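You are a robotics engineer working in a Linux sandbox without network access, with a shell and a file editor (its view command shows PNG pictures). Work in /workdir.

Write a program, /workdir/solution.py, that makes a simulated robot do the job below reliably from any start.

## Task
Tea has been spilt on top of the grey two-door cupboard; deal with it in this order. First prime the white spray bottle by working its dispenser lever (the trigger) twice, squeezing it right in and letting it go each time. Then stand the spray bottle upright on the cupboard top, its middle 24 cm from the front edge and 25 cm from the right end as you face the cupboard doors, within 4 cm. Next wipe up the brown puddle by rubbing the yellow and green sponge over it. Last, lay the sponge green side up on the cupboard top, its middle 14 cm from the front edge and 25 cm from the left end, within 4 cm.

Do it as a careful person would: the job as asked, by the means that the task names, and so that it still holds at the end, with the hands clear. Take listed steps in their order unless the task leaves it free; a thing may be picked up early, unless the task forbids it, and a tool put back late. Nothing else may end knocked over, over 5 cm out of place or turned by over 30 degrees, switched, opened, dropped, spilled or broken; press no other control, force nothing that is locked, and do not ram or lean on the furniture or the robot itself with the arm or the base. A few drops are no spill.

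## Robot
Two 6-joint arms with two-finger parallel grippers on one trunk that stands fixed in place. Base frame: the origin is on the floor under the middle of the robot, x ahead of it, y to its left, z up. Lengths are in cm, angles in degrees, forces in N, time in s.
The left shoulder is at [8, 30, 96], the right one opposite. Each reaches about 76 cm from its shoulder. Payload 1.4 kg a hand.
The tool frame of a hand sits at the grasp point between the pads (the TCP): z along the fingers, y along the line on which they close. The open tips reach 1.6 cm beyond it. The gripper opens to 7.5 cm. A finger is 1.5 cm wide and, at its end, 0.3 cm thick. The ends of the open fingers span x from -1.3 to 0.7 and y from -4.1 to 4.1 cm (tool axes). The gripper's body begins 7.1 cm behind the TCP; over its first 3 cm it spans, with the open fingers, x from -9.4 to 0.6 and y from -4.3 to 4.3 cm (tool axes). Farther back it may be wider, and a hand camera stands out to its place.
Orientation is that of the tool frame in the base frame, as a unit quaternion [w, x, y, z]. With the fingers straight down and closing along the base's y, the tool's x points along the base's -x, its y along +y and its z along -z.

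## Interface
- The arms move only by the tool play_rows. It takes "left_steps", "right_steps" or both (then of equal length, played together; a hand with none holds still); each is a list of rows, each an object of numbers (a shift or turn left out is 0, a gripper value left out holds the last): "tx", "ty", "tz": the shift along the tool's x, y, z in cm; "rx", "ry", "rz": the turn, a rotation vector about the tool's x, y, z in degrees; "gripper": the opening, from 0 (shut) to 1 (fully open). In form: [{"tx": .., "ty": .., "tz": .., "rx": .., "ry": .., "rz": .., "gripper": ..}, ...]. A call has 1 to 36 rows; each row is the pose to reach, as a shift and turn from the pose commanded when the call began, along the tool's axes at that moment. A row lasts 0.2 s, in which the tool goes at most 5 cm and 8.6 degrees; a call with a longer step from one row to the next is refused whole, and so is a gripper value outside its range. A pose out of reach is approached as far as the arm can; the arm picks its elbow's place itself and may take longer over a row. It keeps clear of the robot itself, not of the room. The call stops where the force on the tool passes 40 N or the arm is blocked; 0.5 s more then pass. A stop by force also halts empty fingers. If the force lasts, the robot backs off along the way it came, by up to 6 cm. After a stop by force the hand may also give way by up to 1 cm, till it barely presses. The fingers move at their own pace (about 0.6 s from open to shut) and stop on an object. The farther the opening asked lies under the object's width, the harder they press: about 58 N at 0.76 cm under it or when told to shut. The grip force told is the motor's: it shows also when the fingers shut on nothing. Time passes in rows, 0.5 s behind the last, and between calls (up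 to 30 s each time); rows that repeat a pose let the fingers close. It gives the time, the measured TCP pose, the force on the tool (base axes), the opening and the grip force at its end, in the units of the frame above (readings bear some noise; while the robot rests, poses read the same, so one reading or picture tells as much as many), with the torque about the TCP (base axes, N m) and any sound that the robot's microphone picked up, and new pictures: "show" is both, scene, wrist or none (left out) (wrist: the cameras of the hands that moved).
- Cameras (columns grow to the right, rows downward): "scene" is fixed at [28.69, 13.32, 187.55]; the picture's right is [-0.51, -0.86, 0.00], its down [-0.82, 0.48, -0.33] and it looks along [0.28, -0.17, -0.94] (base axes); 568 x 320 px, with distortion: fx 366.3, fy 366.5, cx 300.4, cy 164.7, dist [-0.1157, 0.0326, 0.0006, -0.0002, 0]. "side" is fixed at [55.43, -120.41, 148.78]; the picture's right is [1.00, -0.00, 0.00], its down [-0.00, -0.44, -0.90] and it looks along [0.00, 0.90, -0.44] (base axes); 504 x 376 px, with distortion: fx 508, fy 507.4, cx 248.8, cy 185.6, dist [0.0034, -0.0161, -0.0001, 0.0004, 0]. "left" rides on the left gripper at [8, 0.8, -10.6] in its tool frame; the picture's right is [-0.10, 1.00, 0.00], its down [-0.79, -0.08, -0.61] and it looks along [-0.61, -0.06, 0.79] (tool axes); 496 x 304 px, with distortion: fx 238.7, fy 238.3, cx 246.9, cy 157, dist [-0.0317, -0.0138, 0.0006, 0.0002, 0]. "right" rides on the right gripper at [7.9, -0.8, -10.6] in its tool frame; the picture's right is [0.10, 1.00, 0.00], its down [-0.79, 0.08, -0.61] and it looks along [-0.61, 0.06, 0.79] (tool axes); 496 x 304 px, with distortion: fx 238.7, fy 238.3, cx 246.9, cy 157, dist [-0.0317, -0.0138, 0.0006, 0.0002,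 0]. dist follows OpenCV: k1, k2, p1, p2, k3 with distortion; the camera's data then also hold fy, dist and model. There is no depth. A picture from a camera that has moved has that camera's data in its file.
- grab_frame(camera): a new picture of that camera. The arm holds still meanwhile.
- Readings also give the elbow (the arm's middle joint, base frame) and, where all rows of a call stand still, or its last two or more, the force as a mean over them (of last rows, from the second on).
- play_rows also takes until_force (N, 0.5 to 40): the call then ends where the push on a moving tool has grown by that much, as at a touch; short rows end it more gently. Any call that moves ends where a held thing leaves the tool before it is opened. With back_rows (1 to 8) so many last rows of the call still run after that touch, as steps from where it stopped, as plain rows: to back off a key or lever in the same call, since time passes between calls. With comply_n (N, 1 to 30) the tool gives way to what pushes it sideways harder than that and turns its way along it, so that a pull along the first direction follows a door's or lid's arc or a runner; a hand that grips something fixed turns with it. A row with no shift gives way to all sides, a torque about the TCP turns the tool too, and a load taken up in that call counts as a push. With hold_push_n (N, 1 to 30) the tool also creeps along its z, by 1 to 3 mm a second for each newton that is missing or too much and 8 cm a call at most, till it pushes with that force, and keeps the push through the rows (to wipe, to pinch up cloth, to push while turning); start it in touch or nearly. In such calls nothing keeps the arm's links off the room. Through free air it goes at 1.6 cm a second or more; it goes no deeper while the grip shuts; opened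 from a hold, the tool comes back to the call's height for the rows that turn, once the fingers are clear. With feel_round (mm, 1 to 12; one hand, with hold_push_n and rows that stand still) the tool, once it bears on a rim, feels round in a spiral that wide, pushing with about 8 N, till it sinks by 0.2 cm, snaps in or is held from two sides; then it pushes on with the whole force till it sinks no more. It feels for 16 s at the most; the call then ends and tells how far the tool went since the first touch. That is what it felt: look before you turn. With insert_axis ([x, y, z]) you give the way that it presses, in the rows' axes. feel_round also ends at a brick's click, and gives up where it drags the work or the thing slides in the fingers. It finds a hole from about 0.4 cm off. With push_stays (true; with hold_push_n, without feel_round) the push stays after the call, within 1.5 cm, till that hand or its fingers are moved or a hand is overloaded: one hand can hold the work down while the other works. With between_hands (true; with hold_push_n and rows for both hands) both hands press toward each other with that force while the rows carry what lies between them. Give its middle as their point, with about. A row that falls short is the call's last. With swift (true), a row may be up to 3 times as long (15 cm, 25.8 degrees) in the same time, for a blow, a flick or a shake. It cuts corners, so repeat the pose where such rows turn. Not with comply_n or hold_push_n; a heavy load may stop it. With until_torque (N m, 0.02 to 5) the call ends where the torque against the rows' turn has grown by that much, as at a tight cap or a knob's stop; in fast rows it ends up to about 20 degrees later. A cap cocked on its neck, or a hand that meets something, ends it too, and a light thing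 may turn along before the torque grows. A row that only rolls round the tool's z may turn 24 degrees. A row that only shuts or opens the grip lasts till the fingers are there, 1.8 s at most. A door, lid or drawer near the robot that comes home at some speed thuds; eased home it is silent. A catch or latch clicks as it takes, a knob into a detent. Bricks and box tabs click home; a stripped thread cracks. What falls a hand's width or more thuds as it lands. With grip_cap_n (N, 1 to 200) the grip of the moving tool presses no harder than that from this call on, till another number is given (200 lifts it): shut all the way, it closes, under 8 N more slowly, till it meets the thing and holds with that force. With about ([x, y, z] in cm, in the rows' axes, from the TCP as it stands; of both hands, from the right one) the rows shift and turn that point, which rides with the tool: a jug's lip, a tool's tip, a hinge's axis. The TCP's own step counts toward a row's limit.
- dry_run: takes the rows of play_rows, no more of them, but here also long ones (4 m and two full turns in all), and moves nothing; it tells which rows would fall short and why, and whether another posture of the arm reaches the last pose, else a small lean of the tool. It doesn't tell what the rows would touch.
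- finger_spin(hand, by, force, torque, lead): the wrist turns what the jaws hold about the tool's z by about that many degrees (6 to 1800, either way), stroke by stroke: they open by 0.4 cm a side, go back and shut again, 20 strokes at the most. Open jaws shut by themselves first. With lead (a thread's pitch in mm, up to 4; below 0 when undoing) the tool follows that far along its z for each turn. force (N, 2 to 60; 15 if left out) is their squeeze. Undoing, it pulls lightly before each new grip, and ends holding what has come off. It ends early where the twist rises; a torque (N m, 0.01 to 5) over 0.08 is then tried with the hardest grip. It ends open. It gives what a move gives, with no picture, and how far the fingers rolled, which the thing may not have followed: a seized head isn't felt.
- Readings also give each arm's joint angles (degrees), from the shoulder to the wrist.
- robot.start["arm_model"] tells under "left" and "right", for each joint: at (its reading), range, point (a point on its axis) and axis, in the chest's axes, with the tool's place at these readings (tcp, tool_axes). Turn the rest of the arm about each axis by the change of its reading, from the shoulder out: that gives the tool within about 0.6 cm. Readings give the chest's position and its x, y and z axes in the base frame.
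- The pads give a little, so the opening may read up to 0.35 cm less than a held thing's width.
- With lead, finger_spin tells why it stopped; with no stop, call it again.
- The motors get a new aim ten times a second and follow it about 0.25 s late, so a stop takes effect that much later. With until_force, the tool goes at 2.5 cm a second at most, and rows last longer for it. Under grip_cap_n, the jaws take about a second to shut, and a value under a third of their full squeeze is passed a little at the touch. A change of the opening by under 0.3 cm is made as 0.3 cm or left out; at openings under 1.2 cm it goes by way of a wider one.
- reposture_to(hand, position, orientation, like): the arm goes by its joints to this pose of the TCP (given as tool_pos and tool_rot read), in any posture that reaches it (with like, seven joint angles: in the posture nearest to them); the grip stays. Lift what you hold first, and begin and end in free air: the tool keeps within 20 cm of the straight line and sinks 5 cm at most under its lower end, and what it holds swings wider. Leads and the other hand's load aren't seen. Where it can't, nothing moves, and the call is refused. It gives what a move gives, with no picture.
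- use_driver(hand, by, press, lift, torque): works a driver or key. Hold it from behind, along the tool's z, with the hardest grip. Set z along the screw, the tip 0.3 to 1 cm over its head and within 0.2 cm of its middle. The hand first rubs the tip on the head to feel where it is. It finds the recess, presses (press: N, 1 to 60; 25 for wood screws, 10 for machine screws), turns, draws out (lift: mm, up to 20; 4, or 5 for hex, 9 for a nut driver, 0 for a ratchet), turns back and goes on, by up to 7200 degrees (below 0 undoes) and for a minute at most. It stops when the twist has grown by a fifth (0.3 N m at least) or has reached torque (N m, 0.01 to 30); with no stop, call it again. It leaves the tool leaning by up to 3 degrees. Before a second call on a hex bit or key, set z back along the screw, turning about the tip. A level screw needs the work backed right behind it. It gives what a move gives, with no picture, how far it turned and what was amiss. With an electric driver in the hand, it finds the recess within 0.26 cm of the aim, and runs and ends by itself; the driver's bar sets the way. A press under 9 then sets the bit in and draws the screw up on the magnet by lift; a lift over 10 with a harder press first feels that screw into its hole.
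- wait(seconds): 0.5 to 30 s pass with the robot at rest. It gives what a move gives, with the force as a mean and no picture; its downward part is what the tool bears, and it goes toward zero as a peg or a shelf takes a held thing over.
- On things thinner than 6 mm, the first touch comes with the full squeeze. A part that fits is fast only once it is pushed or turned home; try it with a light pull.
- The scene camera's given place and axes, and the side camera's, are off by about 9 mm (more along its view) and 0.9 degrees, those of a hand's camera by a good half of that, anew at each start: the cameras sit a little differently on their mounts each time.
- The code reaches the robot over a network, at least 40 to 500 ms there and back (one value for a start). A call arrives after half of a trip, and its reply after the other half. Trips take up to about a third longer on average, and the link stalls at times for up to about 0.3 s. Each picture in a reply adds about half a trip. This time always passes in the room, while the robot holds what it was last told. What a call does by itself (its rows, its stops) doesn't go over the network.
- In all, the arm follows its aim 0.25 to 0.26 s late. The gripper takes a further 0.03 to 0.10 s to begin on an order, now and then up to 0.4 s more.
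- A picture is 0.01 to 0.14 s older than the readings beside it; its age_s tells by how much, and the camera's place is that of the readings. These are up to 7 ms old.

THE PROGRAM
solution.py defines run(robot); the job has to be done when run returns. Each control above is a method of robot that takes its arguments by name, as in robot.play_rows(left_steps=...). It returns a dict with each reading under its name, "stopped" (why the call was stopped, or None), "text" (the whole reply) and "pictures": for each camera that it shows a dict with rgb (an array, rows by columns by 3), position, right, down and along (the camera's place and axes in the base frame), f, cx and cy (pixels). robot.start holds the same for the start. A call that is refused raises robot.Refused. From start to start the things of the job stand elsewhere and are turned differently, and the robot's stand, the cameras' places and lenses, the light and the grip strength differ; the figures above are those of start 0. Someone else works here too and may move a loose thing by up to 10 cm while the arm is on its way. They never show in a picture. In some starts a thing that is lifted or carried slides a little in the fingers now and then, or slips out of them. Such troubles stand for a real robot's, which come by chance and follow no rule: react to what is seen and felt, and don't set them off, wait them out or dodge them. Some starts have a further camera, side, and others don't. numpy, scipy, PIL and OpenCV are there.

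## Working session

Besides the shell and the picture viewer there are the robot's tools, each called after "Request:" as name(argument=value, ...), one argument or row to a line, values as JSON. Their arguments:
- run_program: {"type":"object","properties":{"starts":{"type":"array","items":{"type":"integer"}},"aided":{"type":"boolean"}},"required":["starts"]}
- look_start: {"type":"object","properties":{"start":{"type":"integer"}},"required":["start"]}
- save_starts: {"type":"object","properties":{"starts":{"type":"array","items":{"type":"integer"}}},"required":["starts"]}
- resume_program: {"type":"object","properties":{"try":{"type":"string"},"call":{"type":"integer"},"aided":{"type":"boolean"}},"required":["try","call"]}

Start 0 reads:
time_s: 0.0
left_tool_pos: [39.77, 29.95, 88.56]
left_tool_rot: [0.002, 0.005, 1.0, 0.003]
left_wrist_force: [-0.2, -1.2, -0.1]
left_ft_torque: [0.0, -0.04, 0.01]
left_width: 7.49
left_finger_force: 0.0
left_joint angles: [0.3, 26.7, 0.0, 93.2, 59.9, 90.4, -0.3]
left_elbow: [19.79, 29.91, 119.6]
right_tool_pos: [39.74, -30.04, 88.44]
right_tool_rot: [0.002, -0.003, 1.0, -0.003]
right_wrist_force: [0.8, 0.3, -0.6]
right_ft_torque: [-0.02, -0.01, 0.0]
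right_width: 7.49
right_finger_force: 0.1
right_joint angles: [0.1, 26.7, 0.0, 93.3, 59.8, 90.4, -0.2]
right_elbow: [19.92, -30.0, 119.59]
chest position: [-0.0, -0.02, 96.0]
chest axes: [[1.0, 0.0, 0.0], [0.0, 1.0, 0.0], [0.0, 0.0, 1.0]]
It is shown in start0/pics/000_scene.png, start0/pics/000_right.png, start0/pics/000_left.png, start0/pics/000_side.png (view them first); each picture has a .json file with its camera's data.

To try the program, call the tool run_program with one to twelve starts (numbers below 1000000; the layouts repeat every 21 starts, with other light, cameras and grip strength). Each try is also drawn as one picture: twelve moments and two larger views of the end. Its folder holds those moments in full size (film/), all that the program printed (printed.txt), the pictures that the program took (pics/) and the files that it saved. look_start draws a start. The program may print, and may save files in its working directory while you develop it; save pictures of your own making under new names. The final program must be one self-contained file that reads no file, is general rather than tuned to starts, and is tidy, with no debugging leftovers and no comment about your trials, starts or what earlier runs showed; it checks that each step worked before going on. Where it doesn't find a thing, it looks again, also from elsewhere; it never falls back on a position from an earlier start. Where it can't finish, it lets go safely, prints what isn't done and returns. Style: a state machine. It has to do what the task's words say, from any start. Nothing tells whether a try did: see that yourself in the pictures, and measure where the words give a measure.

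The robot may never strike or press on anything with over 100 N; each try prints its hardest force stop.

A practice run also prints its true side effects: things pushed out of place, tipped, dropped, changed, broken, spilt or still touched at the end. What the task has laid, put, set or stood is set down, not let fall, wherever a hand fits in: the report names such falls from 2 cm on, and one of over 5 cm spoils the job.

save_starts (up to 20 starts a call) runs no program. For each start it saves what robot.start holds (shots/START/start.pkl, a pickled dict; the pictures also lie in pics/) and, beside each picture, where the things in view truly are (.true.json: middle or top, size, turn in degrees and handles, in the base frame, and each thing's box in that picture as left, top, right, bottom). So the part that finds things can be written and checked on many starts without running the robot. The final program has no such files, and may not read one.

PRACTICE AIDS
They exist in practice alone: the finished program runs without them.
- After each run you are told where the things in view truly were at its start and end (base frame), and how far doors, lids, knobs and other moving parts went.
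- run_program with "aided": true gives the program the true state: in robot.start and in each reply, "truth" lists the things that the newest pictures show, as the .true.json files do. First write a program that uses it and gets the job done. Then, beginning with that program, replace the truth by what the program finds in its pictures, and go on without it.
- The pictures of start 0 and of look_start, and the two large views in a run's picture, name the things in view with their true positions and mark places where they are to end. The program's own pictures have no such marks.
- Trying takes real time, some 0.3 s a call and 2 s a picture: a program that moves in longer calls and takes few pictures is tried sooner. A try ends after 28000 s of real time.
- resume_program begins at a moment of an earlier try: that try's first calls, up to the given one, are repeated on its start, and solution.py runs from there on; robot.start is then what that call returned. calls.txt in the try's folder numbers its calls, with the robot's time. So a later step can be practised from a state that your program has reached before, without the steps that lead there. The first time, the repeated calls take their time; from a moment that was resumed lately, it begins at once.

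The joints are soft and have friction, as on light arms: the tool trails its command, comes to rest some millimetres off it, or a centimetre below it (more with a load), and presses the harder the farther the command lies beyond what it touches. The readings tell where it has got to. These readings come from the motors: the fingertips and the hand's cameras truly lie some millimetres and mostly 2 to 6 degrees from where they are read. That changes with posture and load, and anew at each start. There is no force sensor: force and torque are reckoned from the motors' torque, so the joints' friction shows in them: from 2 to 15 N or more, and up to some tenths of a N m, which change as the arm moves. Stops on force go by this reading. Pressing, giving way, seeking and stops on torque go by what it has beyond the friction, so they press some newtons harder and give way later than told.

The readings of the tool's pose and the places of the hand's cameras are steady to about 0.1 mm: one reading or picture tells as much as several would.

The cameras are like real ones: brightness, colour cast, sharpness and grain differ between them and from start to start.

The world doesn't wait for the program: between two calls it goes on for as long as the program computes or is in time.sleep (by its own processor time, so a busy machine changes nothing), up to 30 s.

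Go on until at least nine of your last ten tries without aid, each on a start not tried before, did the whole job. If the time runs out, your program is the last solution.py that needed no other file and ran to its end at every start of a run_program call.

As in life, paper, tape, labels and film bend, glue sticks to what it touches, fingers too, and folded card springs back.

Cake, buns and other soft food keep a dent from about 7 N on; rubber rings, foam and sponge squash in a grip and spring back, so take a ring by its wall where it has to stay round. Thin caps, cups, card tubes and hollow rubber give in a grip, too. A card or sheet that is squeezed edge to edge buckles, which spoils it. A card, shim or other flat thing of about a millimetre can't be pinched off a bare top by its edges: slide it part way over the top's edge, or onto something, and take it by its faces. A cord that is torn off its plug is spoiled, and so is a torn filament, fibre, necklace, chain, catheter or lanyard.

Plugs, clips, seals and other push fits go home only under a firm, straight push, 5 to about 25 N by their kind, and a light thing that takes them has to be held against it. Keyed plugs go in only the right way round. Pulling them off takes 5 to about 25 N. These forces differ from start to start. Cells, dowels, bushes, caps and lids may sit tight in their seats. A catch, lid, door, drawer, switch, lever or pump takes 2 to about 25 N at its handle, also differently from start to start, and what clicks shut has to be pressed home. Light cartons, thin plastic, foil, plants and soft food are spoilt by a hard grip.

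```bash
cd /workdir && ls -laR . | head -50 && cat start0/pics/*.json; nproc; free -g; python3 -c "import cv2, scipy, numpy; print(cv2.__version__, scipy.__version__, numpy.__version__)"
```

```text
.:
total 16
drwxr-xr-x  4 agent agent 4096 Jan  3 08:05 .
drwxr-xr-x 22 root  root  4096 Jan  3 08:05 ..
drwxr-xr-x  2 agent agent 4096 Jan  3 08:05 pics
drwxr-xr-x  3 agent agent 4096 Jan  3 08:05 start0

./pics:
total 8
drwxr-xr-x 2 agent agent 4096 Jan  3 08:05 .
drwxr-xr-x 4 agent agent 4096 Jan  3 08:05 ..

./start0:
total 12
drwxr-xr-x 3 agent agent 4096 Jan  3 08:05 .
drwxr-xr-x 4 agent agent 4096 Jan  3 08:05 ..
drwxr-xr-x 2 agent agent 4096 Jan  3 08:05 pics

./start0/pics:
total 820
drwxr-xr-x 2 agent agent   4096 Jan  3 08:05 .
drwxr-xr-x 3 agent agent   4096 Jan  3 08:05 ..
-rw-r--r-- 1 agent agent    274 Jan  1  1970 000_left.json
-rw-r--r-- 1 agent agent 214992 Jan  1  1970 000_left.png
-rw-r--r-- 1 agent agent    276 Jan  1  1970 000_right.json
-rw-r--r-- 1 agent agent 165740 Jan  1  1970 000_right.png
-rw-r--r-- 1 agent agent    273 Jan  1  1970 000_scene.json
-rw-r--r-- 1 agent agent 212294 Jan  1  1970 000_scene.png
-rw-r--r-- 1 agent agent    274 Jan  1  1970 000_side.json
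-rw-r--r-- 1 agent agent 216540 Jan  1  1970 000_side.png
{"position": [31.8, 30.72, 99.18], "right": [0.1076, 0.9942, 0.0089], "down": [0.7837, -0.0903, 0.6145], "along": [0.6117, -0.0592, -0.7889], "f": 238.7, "cx": 246.9, "cy": 157.0, "fy": 238.3, "dist": [-0.0317, -0.0138, 0.0006, 0.0002, 0], "model": "radial", "age_s": 0.123}{"position": [31.82, -30.91, 99.01], "right": [-0.1033, 0.9946, -0.0057], "down": [0.7849, 0.0851, 0.6137], "along": [0.6109, 0.0589, -0.7895], "f": 238.7, "cx": 246.9, "cy": 157.0, "fy": 238.3, "dist": [-0.0317, -0.0138, 0.0006, 0.0002, 0], "model": "radial", "age_s": 0.135}{"position": [28.69, 13.32, 187.55], "right": [-0.505, -0.8631, 0.0], "down": [-0.8154, 0.477, -0.328], "along": [0.2831, -0.1656, -0.9447], "f": 366.3, "cx": 300.4, "cy": 164.7, "fy": 366.5, "dist": [-0.1157, 0.0326, 0.0006, -0.0002, 0], "model": "radial", "age_s": 0.133}{"position": [55.43, -120.41, 148.78], "right": [1.0, -0.0029, 0.0], "down": [-0.0013, -0.4433, -0.8964], "along": [0.0026, 0.8963, -0.4433], "f": 508.0, "cx": 248.8, "cy": 185.6, "fy": 507.4, "dist": [0.0034, -0.0161, -0.0001, 0.0004, 0], "model": "radial", "age_s": 0.124}2
               total        used        free      shared  buff/cache   available
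Mem:               3           0           3           0           0           3
Swap:              0           0           0
4.12.0 1.16.1 2.3.5
```

View /workdir/start0/pics/000_scene.png

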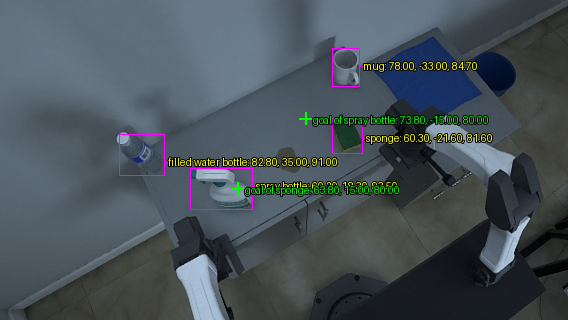

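View /workdir/start0/pics/000_side.png

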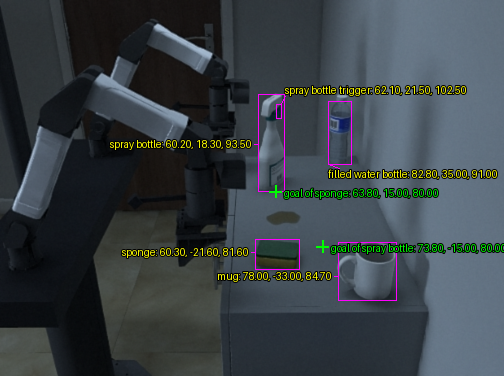

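View /workdir/start0/pics/000_left.png

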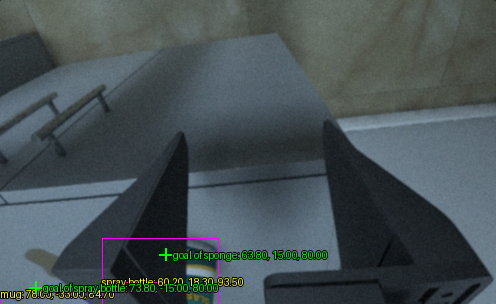

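View /workdir/start0/pics/000_right.png

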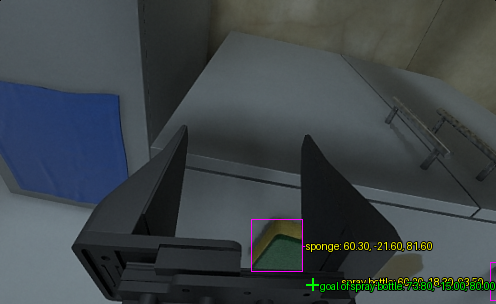

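Request:
save_starts(
  starts=[0,1,2,3,4,5,6,7,8,9,10,11,12,13,14,15,16,17,18,19],
)

```text
shots/0: start.pkl, pics/000_scene.true.json, pics/000_right.true.json, pics/000_left.true.json, pics/000_side.true.json
shots/1: start.pkl, pics/000_scene.true.json, pics/000_right.true.json, pics/000_left.true.json, pics/000_side.true.json
shots/2: start.pkl, pics/000_scene.true.json, pics/000_right.true.json, pics/000_left.true.json, pics/000_side.true.json
shots/3: start.pkl, pics/000_scene.true.json, pics/000_right.true.json, pics/000_left.true.json, pics/000_side.true.json
shots/4: start.pkl, pics/000_scene.true.json, pics/000_right.true.json, pics/000_left.true.json, pics/000_side.true.json
shots/5: start.pkl, pics/000_scene.true.json, pics/000_right.true.json, pics/000_left.true.json, pics/000_side.true.json
shots/6: start.pkl, pics/000_scene.true.json, pics/000_right.true.json, pics/000_left.true.json, pics/000_side.true.json
shots/7: start.pkl, pics/000_scene.true.json, pics/000_right.true.json, pics/000_left.true.json, pics/000_side.true.json
shots/8: start.pkl, pics/000_scene.true.json, pics/000_right.true.json, pics/000_left.true.json, pics/000_side.true.json
shots/9: start.pkl, pics/000_scene.true.json, pics/000_right.true.json, pics/000_left.true.json, pics/000_side.true.json
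shots/10: start.pkl, pics/000_scene.true.json, pics/000_right.true.json, pics/000_left.true.json, pics/000_side.true.json
shots/11: start.pkl, pics/000_scene.true.json, pics/000_right.true.json, pics/000_left.true.json, pics/000_side.true.json
shots/12: start.pkl, pics/000_scene.true.json, pics/000_right.true.json, pics/000_left.true.json, pics/000_side.true.json
shots/13: start.pkl, pics/000_scene.true.json, pics/000_right.true.json, pics/000_left.true.json, pics/000_side.true.json
shots/14: start.pkl, pics/000_scene.true.json, pics/000_right.true.json, pics/000_left.true.json, pics/000_side.true.json
shots/15: start.pkl, pics/000_scene.true.json, pics/000_right.true.json, pics/000_left.true.json, pics/000_side.true.json
shots/16: start.pkl, pics/000_scene.true.json, pics/000_right.true.json, pics/000_left.true.json, pics/000_side.true.json
shots/17: start.pkl, pics/000_scene.true.json, pics/000_right.true.json, pics/000_left.true.json, pics/000_side.true.json
shots/18: start.pkl, pics/000_scene.true.json, pics/000_right.true.json, pics/000_left.true.json, pics/000_side.true.json
shots/19: start.pkl, pics/000_scene.true.json, pics/000_right.true.json, pics/000_left.true.json, pics/000_side.true.json
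```

```bash
cd /workdir && ls shots/0 shots/0/pics && cat shots/0/pics/000_scene.true.json; echo; cat shots/0/pics/000_side.true.json; echo; python3 -c "
import pickle,pprint
d=pickle.load(open('shots/0/start.pkl','rb'))
for k,v in d.items():
    if k=='pictures':
        for c,p in v.items(): print(c,{a:(b if a!='rgb' else b.shape) for a,b in p.items()})
    else: print(k,':',v)
"
```

```text
shots/0:
pics
start.pkl

shots/0/pics:
000_left.json
000_left.png
000_left.true.json
000_right.json
000_right.png
000_right.true.json
000_scene.json
000_scene.png
000_scene.true.json
000_side.json
000_side.png
000_side.true.json
{"time_s": 0.0, "things": [{"name": "spray bottle trigger", "centre": [62.1, 21.5, 102.5], "handles": [[62.5, 22.1, 102.0]], "moves": "turns", "axis": [-0.86, 0.51, 0.0], "pivot": [61.9, 21.1, 104.8], "now": -0.0, "shut_open": [0.0, 20.0]}, {"name": "spray bottle", "centre": [60.2, 18.3, 93.5], "size": [11.1, 5.8, 27.0], "yaw": -121.0, "tilt": 0, "foot_top_z": [80.0, 107.0], "box": [190, 168, 252, 209]}, {"name": "supply cupboard top", "top": [69.8, 0.0, 80.0], "size": [79.0, 39.0], "yaw": -90.0}, {"name": "sponge", "centre": [60.3, -21.6, 81.6], "corners": [[64.2, -25.3, 80.3], [65.2, -19.4, 81.7], [56.4, -17.9, 82.9], [55.4, -23.8, 80.3]], "top_z": 83.2, "box": [332, 118, 362, 153]}, {"name": "mug", "centre": [78.0, -33.0, 84.7], "size": [11.6, 7.8, 9.5], "yaw": 180.0, "tilt": 0, "foot_top_z": [80.0, 89.5], "handles": [[72.6, -33.0, 85.5]], "box": [332, 48, 359, 86]}, {"name": "filled water bottle", "centre": [82.8, 35.0, 91.0], "size": [6.3, 6.3, 22.0], "yaw": -180.0, "tilt": 0, "foot_top_z": [80.0, 102.0], "box": [119, 134, 164, 175]}]}
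{"time_s": 0.0, "things": [{"name": "spray bottle trigger", "centre": [62.1, 21.5, 102.5], "handles": [[62.5, 22.1, 102.0]], "moves": "turns", "axis": [-0.86, 0.51, 0.0], "pivot": [61.9, 21.1, 104.8], "now": -0.0, "shut_open": [0.0, 20.0], "box": [276, 104, 281, 118]}, {"name": "spray bottle", "centre": [60.2, 18.3, 93.5], "size": [11.1, 5.8, 27.0], "yaw": -121.0, "tilt": 0, "foot_top_z": [80.0, 107.0], "box": [258, 94, 284, 191]}, {"name": "supply cupboard top", "top": [69.8, 0.0, 80.0], "size": [79.0, 39.0], "yaw": -90.0}, {"name": "sponge", "centre": [60.3, -21.6, 81.6], "corners": [[64.2, -25.3, 80.3], [65.2, -19.4, 81.7], [56.4, -17.9, 82.9], [55.4, -23.8, 80.3]], "top_z": 83.2, "box": [255, 239, 299, 269]}, {"name": "mug", "centre": [78.0, -33.0, 84.7], "size": [11.6, 7.8, 9.5], "yaw": 180.0, "tilt": 0, "foot_top_z": [80.0, 89.5], "handles": [[72.6, -33.0, 85.5]], "box": [338, 242, 396, 300]}, {"name": "filled water bottle", "centre": [82.8, 35.0, 91.0], "size": [6.3, 6.3, 22.0], "yaw": -180.0, "tilt": 0, "foot_top_z": [80.0, 102.0], "box": [328, 101, 351, 164]}]}
stopped : None
text : time_s: 0.0
left_tool_pos: [39.77, 29.95, 88.56]
left_tool_rot: [0.002, 0.005, 1.0, 0.003]
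left_wrist_force: [-0.2, -1.2, -0.1]
left_ft_torque: [0.0, -0.04, 0.01]
left_width: 7.49
left_finger_force: 0.0
left_joint angles: [0.3, 26.7, 0.0, 93.2, 59.9, 90.4, -0.3]
left_elbow: [19.79, 29.91, 119.6]
right_tool_pos: [39.74, -30.04, 88.44]
right_tool_rot: [0.002, -0.003, 1.0, -0.003]
right_wrist_force: [0.8, 0.3, -0.6]
right_ft_torque: [-0.02, -0.01, 0.0]
right_width: 7.49
right_finger_force: 0.1
right_joint angles: [0.1, 26.7, 0.0, 93.3, 59.8, 90.4, -0.2]
right_elbow: [19.92, -30.0, 119.59]
chest position: [-0.0, -0.02, 96.0]
chest axes: [[1.0, 0.0, 0.0], [0.0, 1.0, 0.0], [0.0, 0.0, 1.0]]
time_s : 0.0
left_tool_pos : [39.77, 29.95, 88.56]
left_tool_rot : [0.002, 0.005, 1.0, 0.003]
left_wrist_force : [-0.2, -1.2, -0.1]
left_ft_torque : [0.0, -0.04, 0.01]
left_width : 7.49
left_finger_force : 0.0
left_joint angles : [0.3, 26.7, 0.0, 93.2, 59.9, 90.4, -0.3]
left_elbow : [19.79, 29.91, 119.6]
right_tool_pos : [39.74, -30.04, 88.44]
right_tool_rot : [0.002, -0.003, 1.0, -0.003]
right_wrist_force : [0.8, 0.3, -0.6]
right_ft_torque : [-0.02, -0.01, 0.0]
right_width : 7.49
right_finger_force : 0.1
right_joint angles : [0.1, 26.7, 0.0, 93.3, 59.8, 90.4, -0.2]
right_elbow : [19.92, -30.0, 119.59]
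chest position : [-0.0, -0.02, 96.0]
chest axes : [[1.0, 0.0, 0.0], [0.0, 1.0, 0.0], [0.0, 0.0, 1.0]]
scene {'position': array([ 28.69,  13.32, 187.55]), 'right': array([-0.505 , -0.8631,  0.    ]), 'down': array([-0.8154,  0.477 , -0.328 ]), 'along': array([ 0.2831, -0.1656, -0.9447]), 'f': 366.3, 'cx': 300.4, 'cy': 164.7, 'fy': 366.5, 'dist': array([-0.1157,  0.0326,  0.0006, -0.0002,  0.    ]), 'model': 'radial', 'age_s': 0.133, 'rgb': (320, 568, 3)}
right {'position': array([ 31.82, -30.91,  99.01]), 'right': array([-0.1033,  0.9946, -0.0057]), 'down': array([0.7849, 0.0851, 0.6137]), 'along': array([ 0.6109,  0.0589, -0.7895]), 'f': 238.7, 'cx': 246.9, 'cy': 157.0, 'fy': 238.3, 'dist': array([-0.0317, -0.0138,  0.0006,  0.0002,  0.    ]), 'model': 'radial', 'age_s': 0.135, 'rgb': (304, 496, 3)}
left {'position': array([31.8 , 30.72, 99.18]), 'right': array([0.1076, 0.9942, 0.0089]), 'down': array([ 0.7837, -0.0903,  0.6145]), 'along': array([ 0.6117, -0.0592, -0.7889]), 'f': 238.7, 'cx': 246.9, 'cy': 157.0, 'fy': 238.3, 'dist': array([-0.0317, -0.0138,  0.0006,  0.0002,  0.    ]), 'model': 'radial', 'age_s': 0.123, 'rgb': (304, 496, 3)}
side {'position': array([  55.43, -120.41,  148.78]), 'right': array([ 1.    , -0.0029,  0.    ]), 'down': array([-0.0013, -0.4433, -0.8964]), 'along': array([ 0.0026,  0.8963, -0.4433]), 'f': 508.0, 'cx': 248.8, 'cy': 185.6, 'fy': 507.4, 'dist': array([ 0.0034, -0.0161, -0.0001,  0.0004,  0.    ]), 'model': 'radial', 'age_s': 0.124, 'rgb': (376, 504, 3)}
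arm_model : {'left': {'at': [0.31, 26.67, 0.0, 93.2, 59.89, 90.41, -0.31], 'range': [[-148.0, 173.0], [-88.0, 118.0], [0.0, 0.0], [2.0, 175.0], [-88.0, 88.0], [2.0, 178.0], [-118.0, 118.0]], 'point': [[6.0, 30.0, -4.09], [8.0, 29.99, 0.0], [8.0, 29.99, 0.0], [19.85, 29.92, 23.59], [44.08, 29.79, 16.59], [48.06, 29.77, 9.21], [44.13, 29.82, 5.66]], 'axis': [[0.0, 0.0, -1.0], [0.0054, 1.0, 0.0], [0.0, 0.0, 0.0], [0.0054, 1.0, 0.0], [0.0054, 1.0, 0.0], [1.0, -0.0054, 0.0042], [-0.0043, -0.0071, 1.0]], 'slides': [False, False, False, False, False, False, False], 'tcp': [39.78, 29.96, -7.46], 'tool_axes': [[-0.9999, 0.0108, -0.0042], [0.0108, 0.9999, 0.0071], [0.0043, 0.0071, -1.0]]}, 'right': {'at': [0.11, 26.74, 0.0, 93.33, 59.77, 90.38, -0.18], 'range': [[-148.0, 173.0], [-88.0, 118.0], [0.0, 0.0], [2.0, 175.0], [-88.0, 88.0], [2.0, 178.0], [-118.0, 118.0]], 'point': [[6.0, -30.0, -4.09], [8.0, -29.99, 0.0], [8.0, -29.99, 0.0], [19.88, -29.97, 23.58], [44.09, -29.92, 16.49], [48.06, -29.92, 9.11], [44.12, -29.95, 5.56]], 'axis': [[0.0, 0.0, 1.0], [-0.0019, 1.0, 0.0], [0.0, 0.0, 0.0], [-0.0019, 1.0, 0.0], [-0.0019, 1.0, 0.0], [-1.0, -0.0019, -0.0029], [0.0029, -0.0066, -1.0]], 'slides': [False, False, False, False, False, False, False], 'tcp': [39.76, -30.06, -7.55], 'tool_axes': [[-1.0, -0.0051, -0.0029], [-0.0051, 1.0, -0.0066], [0.0029, -0.0066, -1.0]]}}
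```

```bash
cd /workdir && cat > summ.py <<'E'
import pickle,json,glob,sys,os
import numpy as np
def truth(s):
    T={}
    for f in sorted(glob.glob(f'shots/{s}/pics/*.true.json')):
        for t in json.load(open(f))['things']:
            T.setdefault(t['name'],t)
    return T
if __name__=='__main__':
  for s in sorted(int(x) for x in os.listdir('shots')):
    d=pickle.load(open(f'shots/{s}/start.pkl','rb'))
    T=truth(s)
    p=d['pictures']
    print('==',s,'chest',d['chest position'],'L',d['left_tool_pos'],'R',d['right_tool_pos'],'scene',p['scene']['position'],p['scene']['rgb'].shape,p['scene']['f'],'side',p['side']['position'] if 'side' in p else None, 'hand',p['left']['rgb'].shape,p['left']['f'])
    for n,t in T.items():
        print('    ',{k:v for k,v in t.items() if k not in('box','moves','now','tilt')})
E
python3 summ.py
```

```text
== 0 chest [-0.0, -0.02, 96.0] L [39.77, 29.95, 88.56] R [39.74, -30.04, 88.44] scene [ 28.69  13.32 187.55] (320, 568, 3) 366.3 side [  55.43 -120.41  148.78] hand (304, 496, 3) 238.7
     {'name': 'spray bottle trigger', 'centre': [62.1, 21.5, 102.5], 'handles': [[62.5, 22.1, 102.0]], 'axis': [-0.86, 0.51, 0.0], 'pivot': [61.9, 21.1, 104.8], 'shut_open': [0.0, 20.0]}
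     {'name': 'spray bottle', 'centre': [60.2, 18.3, 93.5], 'size': [11.1, 5.8, 27.0], 'yaw': -121.0, 'foot_top_z': [80.0, 107.0]}
     {'name': 'supply cupboard top', 'top': [69.8, 0.0, 80.0], 'size': [79.0, 39.0], 'yaw': -90.0}
     {'name': 'sponge', 'centre': [60.3, -21.6, 81.6], 'corners': [[64.2, -25.3, 80.3], [65.2, -19.4, 81.7], [56.4, -17.9, 82.9], [55.4, -23.8, 80.3]], 'top_z': 83.2}
     {'name': 'mug', 'centre': [78.0, -33.0, 84.7], 'size': [11.6, 7.8, 9.5], 'yaw': 180.0, 'foot_top_z': [80.0, 89.5], 'handles': [[72.6, -33.0, 85.5]]}
     {'name': 'filled water bottle', 'centre': [82.8, 35.0, 91.0], 'size': [6.3, 6.3, 22.0], 'yaw': -180.0, 'foot_top_z': [80.0, 102.0]}
== 1 chest [0.01, 0.01, 96.01] L [39.27, 30.08, 89.05] R [39.78, -29.95, 88.44] scene [ 80.68 -25.25 190.62] (320, 568, 3) 384.3 side [ 70.06 -94.69 113.64] hand (304, 496, 3) 238.7
     {'name': 'spray bottle trigger', 'centre': [61.7, 13.6, 102.5], 'handles': [[61.1, 13.3, 102.0]], 'axis': [0.48, -0.88, 0.0], 'pivot': [62.0, 13.8, 104.8], 'shut_open': [0.0, 20.0]}
     {'name': 'spray bottle', 'centre': [64.9, 15.4, 93.5], 'size': [11.1, 5.8, 27.0], 'yaw': 28.0, 'foot_top_z': [80.0, 107.0]}
     {'name': 'supply cupboard top', 'top': [74.8, 0.0, 80.0], 'size': [79.0, 39.0], 'yaw': -90.0}
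     {'name': 'sponge', 'centre': [63.3, -24.2, 81.6], 'corners': [[65.7, -29.0, 81.7], [68.7, -23.8, 80.3], [60.9, -19.4, 80.3], [57.9, -24.6, 80.3]], 'top_z': 83.2}
     {'name': 'mug', 'centre': [83.0, -33.0, 84.7], 'size': [11.6, 7.8, 9.5], 'yaw': 180.0, 'foot_top_z': [80.0, 89.5], 'handles': [[77.6, -33.0, 85.5]]}
== 2 chest [0.0, 0.0, 96.0] L [39.78, 29.88, 88.55] R [39.7, -30.31, 88.45] scene [ 48.33 -30.97 193.44] (320, 568, 3) 352.1 side [  62.68 -140.34  119.18] hand (304, 496, 3) 238.7
     {'name': 'spray bottle trigger', 'centre': [57.0, 10.3, 102.5], 'handles': [[56.7, 10.9, 102.0]], 'axis': [-0.87, -0.49, 0.0], 'pivot': [57.2, 10.0, 104.8], 'shut_open': [0.0, 20.0]}
     {'name': 'spray bottle', 'centre': [58.8, 7.1, 93.5], 'size': [11.1, 5.8, 27.0], 'yaw': -61.0, 'foot_top_z': [80.0, 107.0]}
     {'name': 'supply cupboard top', 'top': [69.8, -10.0, 80.0], 'size': [79.0, 39.0], 'yaw': -90.0}
     {'name': 'sponge', 'centre': [53.3, -26.7, 81.6], 'corners': [[50.3, -31.2, 81.7], [56.3, -31.2, 80.3], [56.3, -22.2, 80.3], [50.3, -22.2, 80.3]], 'top_z': 83.2}
     {'name': 'mug', 'centre': [78.0, -43.0, 84.7], 'size': [11.6, 7.8, 9.5], 'yaw': 180.0, 'foot_top_z': [80.0, 89.5], 'handles': [[72.6, -43.0, 85.5]]}
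     {'name': 'filled water bottle', 'centre': [82.8, 25.0, 91.0], 'size': [6.3, 6.3, 22.0], 'yaw': -180.0, 'foot_top_z': [80.0, 102.0]}
== 3 chest [-0.01, 0.0, 95.99] L [39.68, 29.98, 88.53] R [39.4, -30.17, 88.44] scene [ 32.99  11.16 190.17] (320, 568, 3) 376.5 side [ 59.36 -94.75 134.25] hand (304, 496, 3) 238.7
     {'name': 'spray bottle', 'centre': [59.2, 13.6, 93.5], 'size': [11.1, 5.8, 27.0], 'yaw': -74.0, 'foot_top_z': [80.0, 107.0]}
     {'name': 'supply cupboard top', 'top': [69.8, -5.0, 80.0], 'size': [79.0, 39.0], 'yaw': -90.0}
     {'name': 'sponge', 'centre': [56.6, -22.0, 81.6], 'corners': [[54.0, -26.7, 80.3], [62.0, -22.6, 81.7], [59.2, -17.3, 80.3], [51.2, -21.4, 80.3]], 'top_z': 83.2}
     {'name': 'mug', 'centre': [78.0, -38.0, 84.7], 'size': [11.6, 7.8, 9.5], 'yaw': 180.0, 'foot_top_z': [80.0, 89.5], 'handles': [[72.6, -38.0, 85.5]]}
     {'name': 'filled water bottle', 'centre': [82.8, 30.0, 91.0], 'size': [6.3, 6.3, 22.0], 'yaw': -180.0, 'foot_top_z': [80.0, 102.0]}
== 4 chest [0.0, 0.01, 96.0] L [39.63, 29.96, 88.48] R [39.73, -30.31, 88.43] scene [ 78.24 -70.53 163.46] (320, 568, 3) 338.0 side [ 79.04  87.6  136.69] hand (304, 496, 3) 238.7
     {'name': 'spray bottle trigger', 'centre': [64.9, 17.5, 102.5], 'handles': [[65.4, 18.0, 102.0]], 'axis': [-0.72, 0.69, 0.0], 'pivot': [64.6, 17.2, 104.8], 'shut_open': [0.0, 20.0]}
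     {'name': 'spray bottle', 'centre': [62.4, 14.9, 93.5], 'size': [11.1, 5.8, 27.0], 'yaw': -134.0, 'foot_top_z': [80.0, 107.0]}
     {'name': 'supply cupboard top', 'top': [74.8, 0.0, 80.0], 'size': [79.0, 39.0], 'yaw': -90.0}
     {'name': 'sponge', 'centre': [62.1, -20.2, 81.6], 'corners': [[63.9, -25.3, 80.3], [66.1, -16.6, 81.7], [60.3, -15.1, 80.3], [58.1, -23.8, 80.3]], 'top_z': 83.2}
     {'name': 'mug', 'centre': [83.0, -33.0, 84.7], 'size': [11.6, 7.8, 9.5], 'yaw': 180.0, 'foot_top_z': [80.0, 89.5], 'handles': [[77.6, -33.0, 85.5]]}
== 5 chest [-0.01, -0.0, 96.01] L [39.97, 30.03, 88.52] R [39.7, -30.24, 88.45] scene [ 30.75 -19.26 190.49] (320, 568, 3) 410.3 side [  62.89 -104.41  116.72] hand (304, 496, 3) 238.7
     {'name': 'spray bottle', 'centre': [55.8, 6.1, 93.5], 'size': [11.1, 5.8, 27.0], 'yaw': -76.0, 'foot_top_z': [80.0, 107.0]}
     {'name': 'supply cupboard top', 'top': [69.8, -10.0, 80.0], 'size': [79.0, 39.0], 'yaw': -90.0}
     {'name': 'sponge', 'centre': [59.9, -23.2, 81.6], 'corners': [[64.0, -26.7, 82.9], [64.7, -20.7, 80.3], [55.8, -19.7, 80.3], [55.1, -25.7, 81.7]], 'top_z': 83.2}
     {'name': 'mug', 'centre': [78.0, -43.0, 84.7], 'size': [11.6, 7.8, 9.5], 'yaw': 180.0, 'foot_top_z': [80.0, 89.5], 'handles': [[72.6, -43.0, 85.5]]}
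     {'name': 'filled water bottle', 'centre': [82.8, 25.0, 91.0], 'size': [6.3, 6.3, 22.0], 'yaw': -180.0, 'foot_top_z': [80.0, 102.0]}
== 6 chest [-0.02, 0.0, 96.0] L [39.76, 30.06, 88.53] R [39.7, -30.28, 88.44] scene [ 74.57 -38.92 188.13] (320, 568, 3) 348.1 side [ 67.86 -98.4  120.71] hand (304, 496, 3) 238.7
     {'name': 'spray bottle trigger', 'centre': [61.8, 11.6, 102.5], 'handles': [[62.3, 12.1, 102.0]], 'axis': [-0.71, 0.7, 0.0], 'pivot': [61.6, 11.3, 104.8], 'shut_open': [0.0, 20.0]}
     {'name': 'spray bottle', 'centre': [59.3, 9.0, 93.5], 'size': [11.1, 5.8, 27.0], 'yaw': -135.0, 'foot_top_z': [80.0, 107.0]}
     {'name': 'supply cupboard top', 'top': [69.8, -5.0, 80.0], 'size': [79.0, 39.0], 'yaw': -90.0}
     {'name': 'sponge', 'centre': [57.4, -28.4, 81.6], 'corners': [[58.7, -33.6, 80.3], [61.8, -25.2, 81.7], [56.1, -23.2, 80.3], [53.1, -31.6, 80.3]], 'top_z': 83.2}
     {'name': 'mug', 'centre': [78.0, -38.0, 84.7], 'size': [11.6, 7.8, 9.5], 'yaw': 180.0, 'foot_top_z': [80.0, 89.5], 'handles': [[72.6, -38.0, 85.5]]}
     {'name': 'filled water bottle', 'centre': [82.8, 30.0, 91.0], 'size': [6.3, 6.3, 22.0], 'yaw': -180.0, 'foot_top_z': [80.0, 102.0]}
== 7 chest [0.01, 0.0, 95.97] L [39.38, 30.23, 89.04] R [39.65, -29.98, 88.43] scene [  53.36 -118.62  163.21] (320, 568, 3) 410.3 side [  72.66 -171.57  134.61] hand (304, 496, 3) 238.7
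     {'name': 'spray bottle trigger', 'centre': [57.9, 7.4, 102.5], 'handles': [[57.7, 6.7, 102.0]], 'axis': [0.95, -0.31, 0.0], 'pivot': [58.0, 7.8, 104.8], 'shut_open': [0.0, 20.0]}
     {'name': 'spray bottle', 'centre': [59.0, 10.9, 93.5], 'size': [11.1, 5.8, 27.0], 'yaw': 72.0, 'foot_top_z': [80.0, 107.0]}
     {'name': 'supply cupboard top', 'top': [69.8, -5.0, 80.0], 'size': [79.0, 39.0], 'yaw': -90.0}
     {'name': 'sponge', 'centre': [61.1, -19.8, 81.6], 'corners': [[59.0, -24.8, 82.9], [64.9, -23.6, 80.3], [63.2, -14.8, 80.3], [57.3, -16.0, 81.7]], 'top_z': 83.2}
     {'name': 'mug', 'centre': [78.0, -38.0, 84.7], 'size': [11.6, 7.8, 9.5], 'yaw': 180.0, 'foot_top_z': [80.0, 89.5], 'handles': [[72.6, -38.0, 85.5]]}
     {'name': 'filled water bottle', 'centre': [82.8, 30.0, 91.0], 'size': [6.3, 6.3, 22.0], 'yaw': -180.0, 'foot_top_z': [80.0, 102.0]}
== 8 chest [0.0, 0.0, 95.99] L [39.25, 29.95, 89.11] R [39.71, -30.3, 88.44] scene [ 44.79 -21.79 192.53] (320, 568, 3) 360.9 side [  71.66 -121.04  150.16] hand (304, 496, 3) 238.7
     {'name': 'spray bottle trigger', 'centre': [50.9, 18.1, 102.5], 'handles': [[50.3, 18.4, 102.0]], 'axis': [-0.34, -0.94, 0.0], 'pivot': [51.3, 18.0, 104.8], 'shut_open': [0.0, 20.0]}
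     {'name': 'spray bottle', 'centre': [54.4, 16.9, 93.5], 'size': [11.1, 5.8, 27.0], 'yaw': -20.0, 'foot_top_z': [80.0, 107.0]}
     {'name': 'supply cupboard top', 'top': [69.8, 0.0, 80.0], 'size': [79.0, 39.0], 'yaw': -90.0}
     {'name': 'sponge', 'centre': [60.2, -22.3, 81.6], 'corners': [[61.1, -27.6, 80.3], [64.8, -19.4, 81.7], [59.3, -17.0, 80.3], [55.7, -25.2, 80.3]], 'top_z': 83.2}
     {'name': 'mug', 'centre': [78.0, -33.0, 84.7], 'size': [11.6, 7.8, 9.5], 'yaw': 180.0, 'foot_top_z': [80.0, 89.5], 'handles': [[72.6, -33.0, 85.5]]}
     {'name': 'filled water bottle', 'centre': [82.8, 35.0, 91.0], 'size': [6.3, 6.3, 22.0], 'yaw': -180.0, 'foot_top_z': [80.0, 102.0]}
== 9 chest [0.0, -0.0, 95.99] L [39.77, 29.96, 88.62] R [39.76, -30.07, 88.41] scene [ 30.74  -9.52 189.22] (320, 568, 3) 410.3 side [  59.03 -130.17  135.59] hand (304, 496, 3) 238.7
     {'name': 'spray bottle', 'centre': [60.3, 13.3, 93.5], 'size': [11.1, 5.8, 27.0], 'yaw': -98.0, 'foot_top_z': [80.0, 107.0]}
     {'name': 'supply cupboard top', 'top': [69.8, -5.0, 80.0], 'size': [79.0, 39.0], 'yaw': -90.0}
     {'name': 'sponge', 'centre': [60.1, -25.7, 81.6], 'corners': [[62.4, -30.6, 80.3], [63.8, -21.7, 80.3], [57.8, -20.8, 80.3], [56.4, -29.7, 82.9]], 'top_z': 83.2}
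     {'name': 'mug', 'centre': [78.0, -38.0, 84.7], 'size': [11.6, 7.8, 9.5], 'yaw': 180.0, 'foot_top_z': [80.0, 89.5], 'handles': [[72.6, -38.0, 85.5]]}
     {'name': 'filled water bottle', 'centre': [82.8, 30.0, 91.0], 'size': [6.3, 6.3, 22.0], 'yaw': -180.0, 'foot_top_z': [80.0, 102.0]}
== 10 chest [-0.01, 0.01, 95.99] L [39.78, 29.97, 88.54] R [39.78, -30.31, 88.42] scene [ 32.99 -12.5  190.67] (320, 568, 3) 389.0 side [ 65.39 -93.97 119.58] hand (304, 496, 3) 238.7
     {'name': 'spray bottle', 'centre': [60.2, 17.5, 93.5], 'size': [11.1, 5.8, 27.0], 'yaw': -91.0, 'foot_top_z': [80.0, 107.0]}
     {'name': 'supply cupboard top', 'top': [69.8, 0.0, 80.0], 'size': [79.0, 39.0], 'yaw': -90.0}
     {'name': 'sponge', 'centre': [56.8, -24.6, 81.6], 'corners': [[54.9, -29.7, 80.3], [62.2, -24.4, 80.3], [58.7, -19.5, 80.3], [51.4, -24.8, 82.9]], 'top_z': 83.2}
     {'name': 'mug', 'centre': [78.0, -33.0, 84.7], 'size': [11.6, 7.8, 9.5], 'yaw': 180.0, 'foot_top_z': [80.0, 89.5], 'handles': [[72.6, -33.0, 85.5]]}
     {'name': 'filled water bottle', 'centre': [82.8, 35.0, 91.0], 'size': [6.3, 6.3, 22.0], 'yaw': -180.0, 'foot_top_z': [80.0, 102.0]}
== 11 chest [0.0, -0.0, 96.01] L [39.8, 29.98, 88.43] R [39.73, -30.28, 88.42] scene [ 74.89  70.   163.33] (320, 568, 3) 298.8 side [ 60.42 -89.47 133.6 ] hand (304, 496, 3) 238.7
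     {'name': 'spray bottle trigger', 'centre': [65.5, 10.1, 102.5], 'handles': [[65.9, 9.5, 102.0]], 'axis': [0.83, 0.56, 0.0], 'pivot': [65.3, 10.4, 104.8], 'shut_open': [0.0, 20.0]}
     {'name': 'spray bottle', 'centre': [63.4, 13.1, 93.5], 'size': [11.1, 5.8, 27.0], 'yaw': 124.0, 'foot_top_z': [80.0, 107.0]}
     {'name': 'supply cupboard top', 'top': [69.8, 0.0, 80.0], 'size': [79.0, 39.0], 'yaw': -90.0}
     {'name': 'sponge', 'centre': [58.4, -26.0, 81.6], 'corners': [[58.1, -31.4, 80.3], [63.3, -28.3, 80.3], [58.7, -20.6, 81.7], [53.5, -23.7, 80.3]], 'top_z': 83.2}
     {'name': 'mug', 'centre': [78.0, -33.0, 84.7], 'size': [11.6, 7.8, 9.5], 'yaw': 180.0, 'foot_top_z': [80.0, 89.5], 'handles': [[72.6, -33.0, 85.5]]}
     {'name': 'filled water bottle', 'centre': [82.8, 35.0, 91.0], 'size': [6.3, 6.3, 22.0], 'yaw': -180.0, 'foot_top_z': [80.0, 102.0]}
== 12 chest [-0.01, 0.01, 95.98] L [39.6, 30.33, 88.5] R [39.67, -29.99, 88.45] scene [  70.08 -119.    162.42] (320, 568, 3) 410.3 side [-20.21  90.83 132.99] hand (304, 496, 3) 238.7
     {'name': 'spray bottle trigger', 'centre': [63.5, 11.1, 102.5], 'handles': [[64.1, 11.5, 102.0]], 'axis': [-0.58, 0.82, 0.0], 'pivot': [63.2, 10.8, 104.8], 'shut_open': [0.0, 20.0]}
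     {'name': 'spray bottle', 'centre': [60.5, 8.9, 93.5], 'size': [11.1, 5.8, 27.0], 'yaw': -145.0, 'foot_top_z': [80.0, 107.0]}
     {'name': 'supply cupboard top', 'top': [69.8, -5.0, 80.0], 'size': [79.0, 39.0], 'yaw': -90.0}
     {'name': 'sponge', 'centre': [59.3, -24.0, 81.6], 'corners': [[55.1, -27.4, 81.7], [64.0, -26.6, 80.3], [63.5, -20.6, 81.7], [54.6, -21.4, 82.9]], 'top_z': 83.2}
     {'name': 'mug', 'centre': [78.0, -38.0, 84.7], 'size': [11.6, 7.8, 9.5], 'yaw': 180.0, 'foot_top_z': [80.0, 89.5], 'handles': [[72.6, -38.0, 85.5]]}
     {'name': 'filled water bottle', 'centre': [82.8, 30.0, 91.0], 'size': [6.3, 6.3, 22.0], 'yaw': -180.0, 'foot_top_z': [80.0, 102.0]}
== 13 chest [-0.01, 0.01, 96.0] L [39.7, 30.32, 88.55] R [39.81, -30.29, 88.44] scene [ 76.27 -93.98 198.76] (320, 568, 3) 410.3 side [  58.65 -101.65  128.27] hand (304, 496, 3) 238.7
     {'name': 'spray bottle trigger', 'centre': [58.0, 3.6, 102.5], 'handles': [[58.7, 3.8, 102.0]], 'axis': [-0.19, 0.98, 0.0], 'pivot': [57.6, 3.6, 104.8], 'shut_open': [0.0, 20.0]}
     {'name': 'spray bottle', 'centre': [54.4, 2.9, 93.5], 'size': [11.1, 5.8, 27.0], 'yaw': -169.0, 'foot_top_z': [80.0, 107.0]}
     {'name': 'supply cupboard top', 'top': [69.8, -10.0, 80.0], 'size': [79.0, 39.0], 'yaw': -90.0}
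     {'name': 'sponge', 'centre': [58.1, -37.9, 81.6], 'corners': [[55.4, -42.6, 80.3], [63.4, -38.6, 80.3], [60.8, -33.2, 81.7], [52.8, -37.2, 82.9]], 'top_z': 83.2}
     {'name': 'mug', 'centre': [78.0, -43.0, 84.7], 'size': [11.6, 7.8, 9.5], 'yaw': 180.0, 'foot_top_z': [80.0, 89.5], 'handles': [[72.6, -43.0, 85.5]]}
     {'name': 'filled water bottle', 'centre': [82.8, 25.0, 91.0], 'size': [6.3, 6.3, 22.0], 'yaw': -180.0, 'foot_top_z': [80.0, 102.0]}
== 14 chest [-0.03, -0.01, 96.01] L [39.79, 30.08, 88.53] R [39.84, -29.99, 88.43] scene [ 73.53 -28.76 190.6 ] (320, 568, 3) 363.5 side [ 46.46 -88.03 137.16] hand (304, 496, 3) 238.7
     {'name': 'spray bottle trigger', 'centre': [58.9, 17.6, 102.5], 'handles': [[59.6, 17.6, 102.0]], 'axis': [-0.12, 0.99, 0.0], 'pivot': [58.5, 17.5, 104.8], 'shut_open': [0.0, 20.0]}
     {'name': 'spray bottle', 'centre': [55.2, 17.1, 93.5], 'size': [11.1, 5.8, 27.0], 'yaw': -173.0, 'foot_top_z': [80.0, 107.0]}
     {'name': 'supply cupboard top', 'top': [69.8, 0.0, 80.0], 'size': [79.0, 39.0], 'yaw': -90.0}
     {'name': 'sponge', 'centre': [57.1, -14.8, 81.6], 'corners': [[55.1, -19.8, 81.7], [62.5, -14.7, 82.9], [59.1, -9.8, 81.7], [51.7, -14.9, 80.3]], 'top_z': 83.2}
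     {'name': 'mug', 'centre': [78.0, -33.0, 84.7], 'size': [11.6, 7.8, 9.5], 'yaw': 180.0, 'foot_top_z': [80.0, 89.5], 'handles': [[72.6, -33.0, 85.5]]}
     {'name': 'filled water bottle', 'centre': [82.8, 35.0, 91.0], 'size': [6.3, 6.3, 22.0], 'yaw': -180.0, 'foot_top_z': [80.0, 102.0]}
== 15 chest [-0.0, 0.01, 96.01] L [39.93, 29.83, 88.44] R [39.7, -30.13, 88.45] scene [ 42.32 -66.05 164.93] (320, 568, 3) 314.4 side [  74.29 -119.81  149.  ] hand (304, 496, 3) 238.7
     {'name': 'spray bottle trigger', 'centre': [64.1, 16.9, 102.5], 'handles': [[64.7, 17.2, 102.0]], 'axis': [-0.39, 0.92, 0.0], 'pivot': [63.7, 16.8, 104.8], 'shut_open': [0.0, 20.0]}
     {'name': 'spray bottle', 'centre': [60.7, 15.5, 93.5], 'size': [11.1, 5.8, 27.0], 'yaw': -157.0, 'foot_top_z': [80.0, 107.0]}
     {'name': 'supply cupboard top', 'top': [69.8, 0.0, 80.0], 'size': [79.0, 39.0], 'yaw': -90.0}
     {'name': 'sponge', 'centre': [64.3, -27.2, 81.6], 'corners': [[60.4, -30.9, 80.3], [69.2, -29.4, 81.7], [68.2, -23.5, 80.3], [59.4, -25.0, 80.3]], 'top_z': 83.2}
     {'name': 'mug', 'centre': [78.0, -33.0, 84.7], 'size': [11.6, 7.8, 9.5], 'yaw': 180.0, 'foot_top_z': [80.0, 89.5], 'handles': [[72.6, -33.0, 85.5]]}
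     {'name': 'filled water bottle', 'centre': [82.8, 35.0, 91.0], 'size': [6.3, 6.3, 22.0], 'yaw': -180.0, 'foot_top_z': [80.0, 102.0]}
== 16 chest [-0.01, -0.0, 96.03] L [39.73, 30.12, 88.53] R [39.78, -29.95, 88.43] scene [ 46.07 -36.49 190.11] (320, 568, 3) 340.3 side [  1.06 -80.45 123.8 ] hand (304, 496, 3) 238.7
     {'name': 'spray bottle trigger', 'centre': [55.0, 11.2, 102.5], 'handles': [[54.6, 11.7, 102.0]], 'axis': [-0.81, -0.59, 0.0], 'pivot': [55.2, 10.8, 104.8], 'shut_open': [0.0, 20.0]}
     {'name': 'spray bottle', 'centre': [57.2, 8.2, 93.5], 'size': [11.1, 5.8, 27.0], 'yaw': -54.0, 'foot_top_z': [80.0, 107.0]}
     {'name': 'supply cupboard top', 'top': [69.8, -10.0, 80.0], 'size': [79.0, 39.0], 'yaw': -90.0}
     {'name': 'sponge', 'centre': [57.6, -32.4, 81.6], 'corners': [[58.4, -37.7, 81.7], [62.2, -29.6, 82.9], [56.8, -27.1, 81.7], [53.0, -35.2, 80.3]], 'top_z': 83.2}
     {'name': 'mug', 'centre': [78.0, -43.0, 84.7], 'size': [11.6, 7.8, 9.5], 'yaw': 180.0, 'foot_top_z': [80.0, 89.5], 'handles': [[72.6, -43.0, 85.5]]}
     {'name': 'filled water bottle', 'centre': [82.8, 25.0, 91.0], 'size': [6.3, 6.3, 22.0], 'yaw': -180.0, 'foot_top_z': [80.0, 102.0]}
== 17 chest [-0.01, 0.02, 95.99] L [39.79, 29.95, 88.56] R [39.68, -29.95, 88.45] scene [ 76.3  -39.8  188.63] (320, 568, 3) 339.9 side [ 79.66 -94.89 131.3 ] hand (304, 496, 3) 238.7
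     {'name': 'spray bottle trigger', 'centre': [64.6, 9.8, 102.5], 'handles': [[65.2, 9.9, 102.0]], 'axis': [-0.17, 0.99, 0.0], 'pivot': [64.2, 9.7, 104.8], 'shut_open': [0.0, 20.0]}
     {'name': 'spray bottle', 'centre': [60.9, 9.1, 93.5], 'size': [11.1, 5.8, 27.0], 'yaw': -170.0, 'foot_top_z': [80.0, 107.0]}
     {'name': 'supply cupboard top', 'top': [74.8, -5.0, 80.0], 'size': [79.0, 39.0], 'yaw': -90.0}
     {'name': 'sponge', 'centre': [63.1, -25.9, 81.6], 'corners': [[59.2, -29.6, 80.3], [68.0, -28.1, 81.7], [67.0, -22.2, 80.3], [58.2, -23.7, 80.3]], 'top_z': 83.2}
== 18 chest [-0.01, -0.0, 96.01] L [39.71, 30.08, 88.54] R [39.62, -30.28, 88.42] scene [ 23.31  -0.6  224.34] (320, 568, 3) 410.3 side [  55.27 -126.31  135.46] hand (304, 496, 3) 238.7
     {'name': 'spray bottle trigger', 'centre': [60.4, 9.9, 102.5], 'handles': [[60.5, 9.2, 102.0]], 'axis': [1.0, 0.08, 0.0], 'pivot': [60.4, 10.3, 104.8], 'shut_open': [0.0, 20.0]}
     {'name': 'spray bottle', 'centre': [60.1, 13.6, 93.5], 'size': [11.1, 5.8, 27.0], 'yaw': 95.0, 'foot_top_z': [80.0, 107.0]}
     {'name': 'supply cupboard top', 'top': [74.8, 0.0, 80.0], 'size': [79.0, 39.0], 'yaw': -90.0}
     {'name': 'sponge', 'centre': [61.6, -21.6, 81.6], 'corners': [[62.1, -27.0, 81.7], [66.8, -23.1, 80.3], [61.0, -16.2, 80.3], [56.4, -20.1, 80.3]], 'top_z': 83.2}
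     {'name': 'mug', 'centre': [83.0, -33.0, 84.7], 'size': [11.6, 7.8, 9.5], 'yaw': 180.0, 'foot_top_z': [80.0, 89.5], 'handles': [[77.6, -33.0, 85.5]]}
== 19 chest [0.0, -0.01, 96.01] L [39.67, 29.71, 88.51] R [39.82, -29.93, 88.43] scene [ 42.4  -17.11 191.82] (320, 568, 3) 410.3 side [  28.3 -125.4  147.7] hand (304, 496, 3) 238.7
     {'name': 'spray bottle trigger', 'centre': [65.5, 3.1, 102.5], 'handles': [[65.9, 2.6, 102.0]], 'axis': [0.77, 0.64, 0.0], 'pivot': [65.2, 3.4, 104.8], 'shut_open': [0.0, 20.0]}
     {'name': 'spray bottle', 'centre': [63.2, 5.9, 93.5], 'size': [11.1, 5.8, 27.0], 'yaw': 130.0, 'foot_top_z': [80.0, 107.0]}
     {'name': 'supply cupboard top', 'top': [74.8, -10.0, 80.0], 'size': [79.0, 39.0], 'yaw': -90.0}
     {'name': 'sponge', 'centre': [63.4, -33.3, 81.6], 'corners': [[66.0, -38.0, 80.3], [66.8, -29.1, 80.3], [60.8, -28.6, 80.3], [60.0, -37.5, 81.7]], 'top_z': 83.2}
```

```bash
cd /workdir && mkdir -p v && cat > mont.py <<'E'
import pickle,sys,cv2,numpy as np
def mont(ims,cols,W,H,labels=None):
    rows=(len(ims)+cols-1)//cols
    M=np.zeros((rows*H,cols*W,3),np.uint8)
    for i,im in enumerate(ims):
        s=min(W/im.shape[1],H/im.shape[0])
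        r=cv2.resize(im,(int(im.shape[1]*s),int(im.shape[0]*s)),interpolation=cv2.INTER_CUBIC if s>1 else cv2.INTER_AREA)
        if labels: cv2.putText(r,str(labels[i]),(4,16),0,0.55,(255,255,0),1)
        M[i//cols*H:i//cols*H+r.shape[0],i%cols*W:i%cols*W+r.shape[1]]=r
    return M
def save(n,im): cv2.imwrite(n,im[...,::-1])
if __name__=='__main__':
    cam=sys.argv[1]; ss=[int(x) for x in sys.argv[3:]]
    ims=[];L=[]
    for s in ss:
        d=pickle.load(open(f'shots/{s}/start.pkl','rb'))
        if cam in d['pictures']: ims.append(d['pictures'][cam]['rgb']);L.append(s)
    save(sys.argv[2],mont(ims,3,600,400,L))
E
python3 mont.py scene v/a.png 0 1 2 3 4 5 6 7 8; python3 mont.py scene v/b.png 9 10 11 12 13 14 15 16 17 18 19;  python3 mont.py side v/c.png $(seq 0 19)
```

```text
(no output)
```

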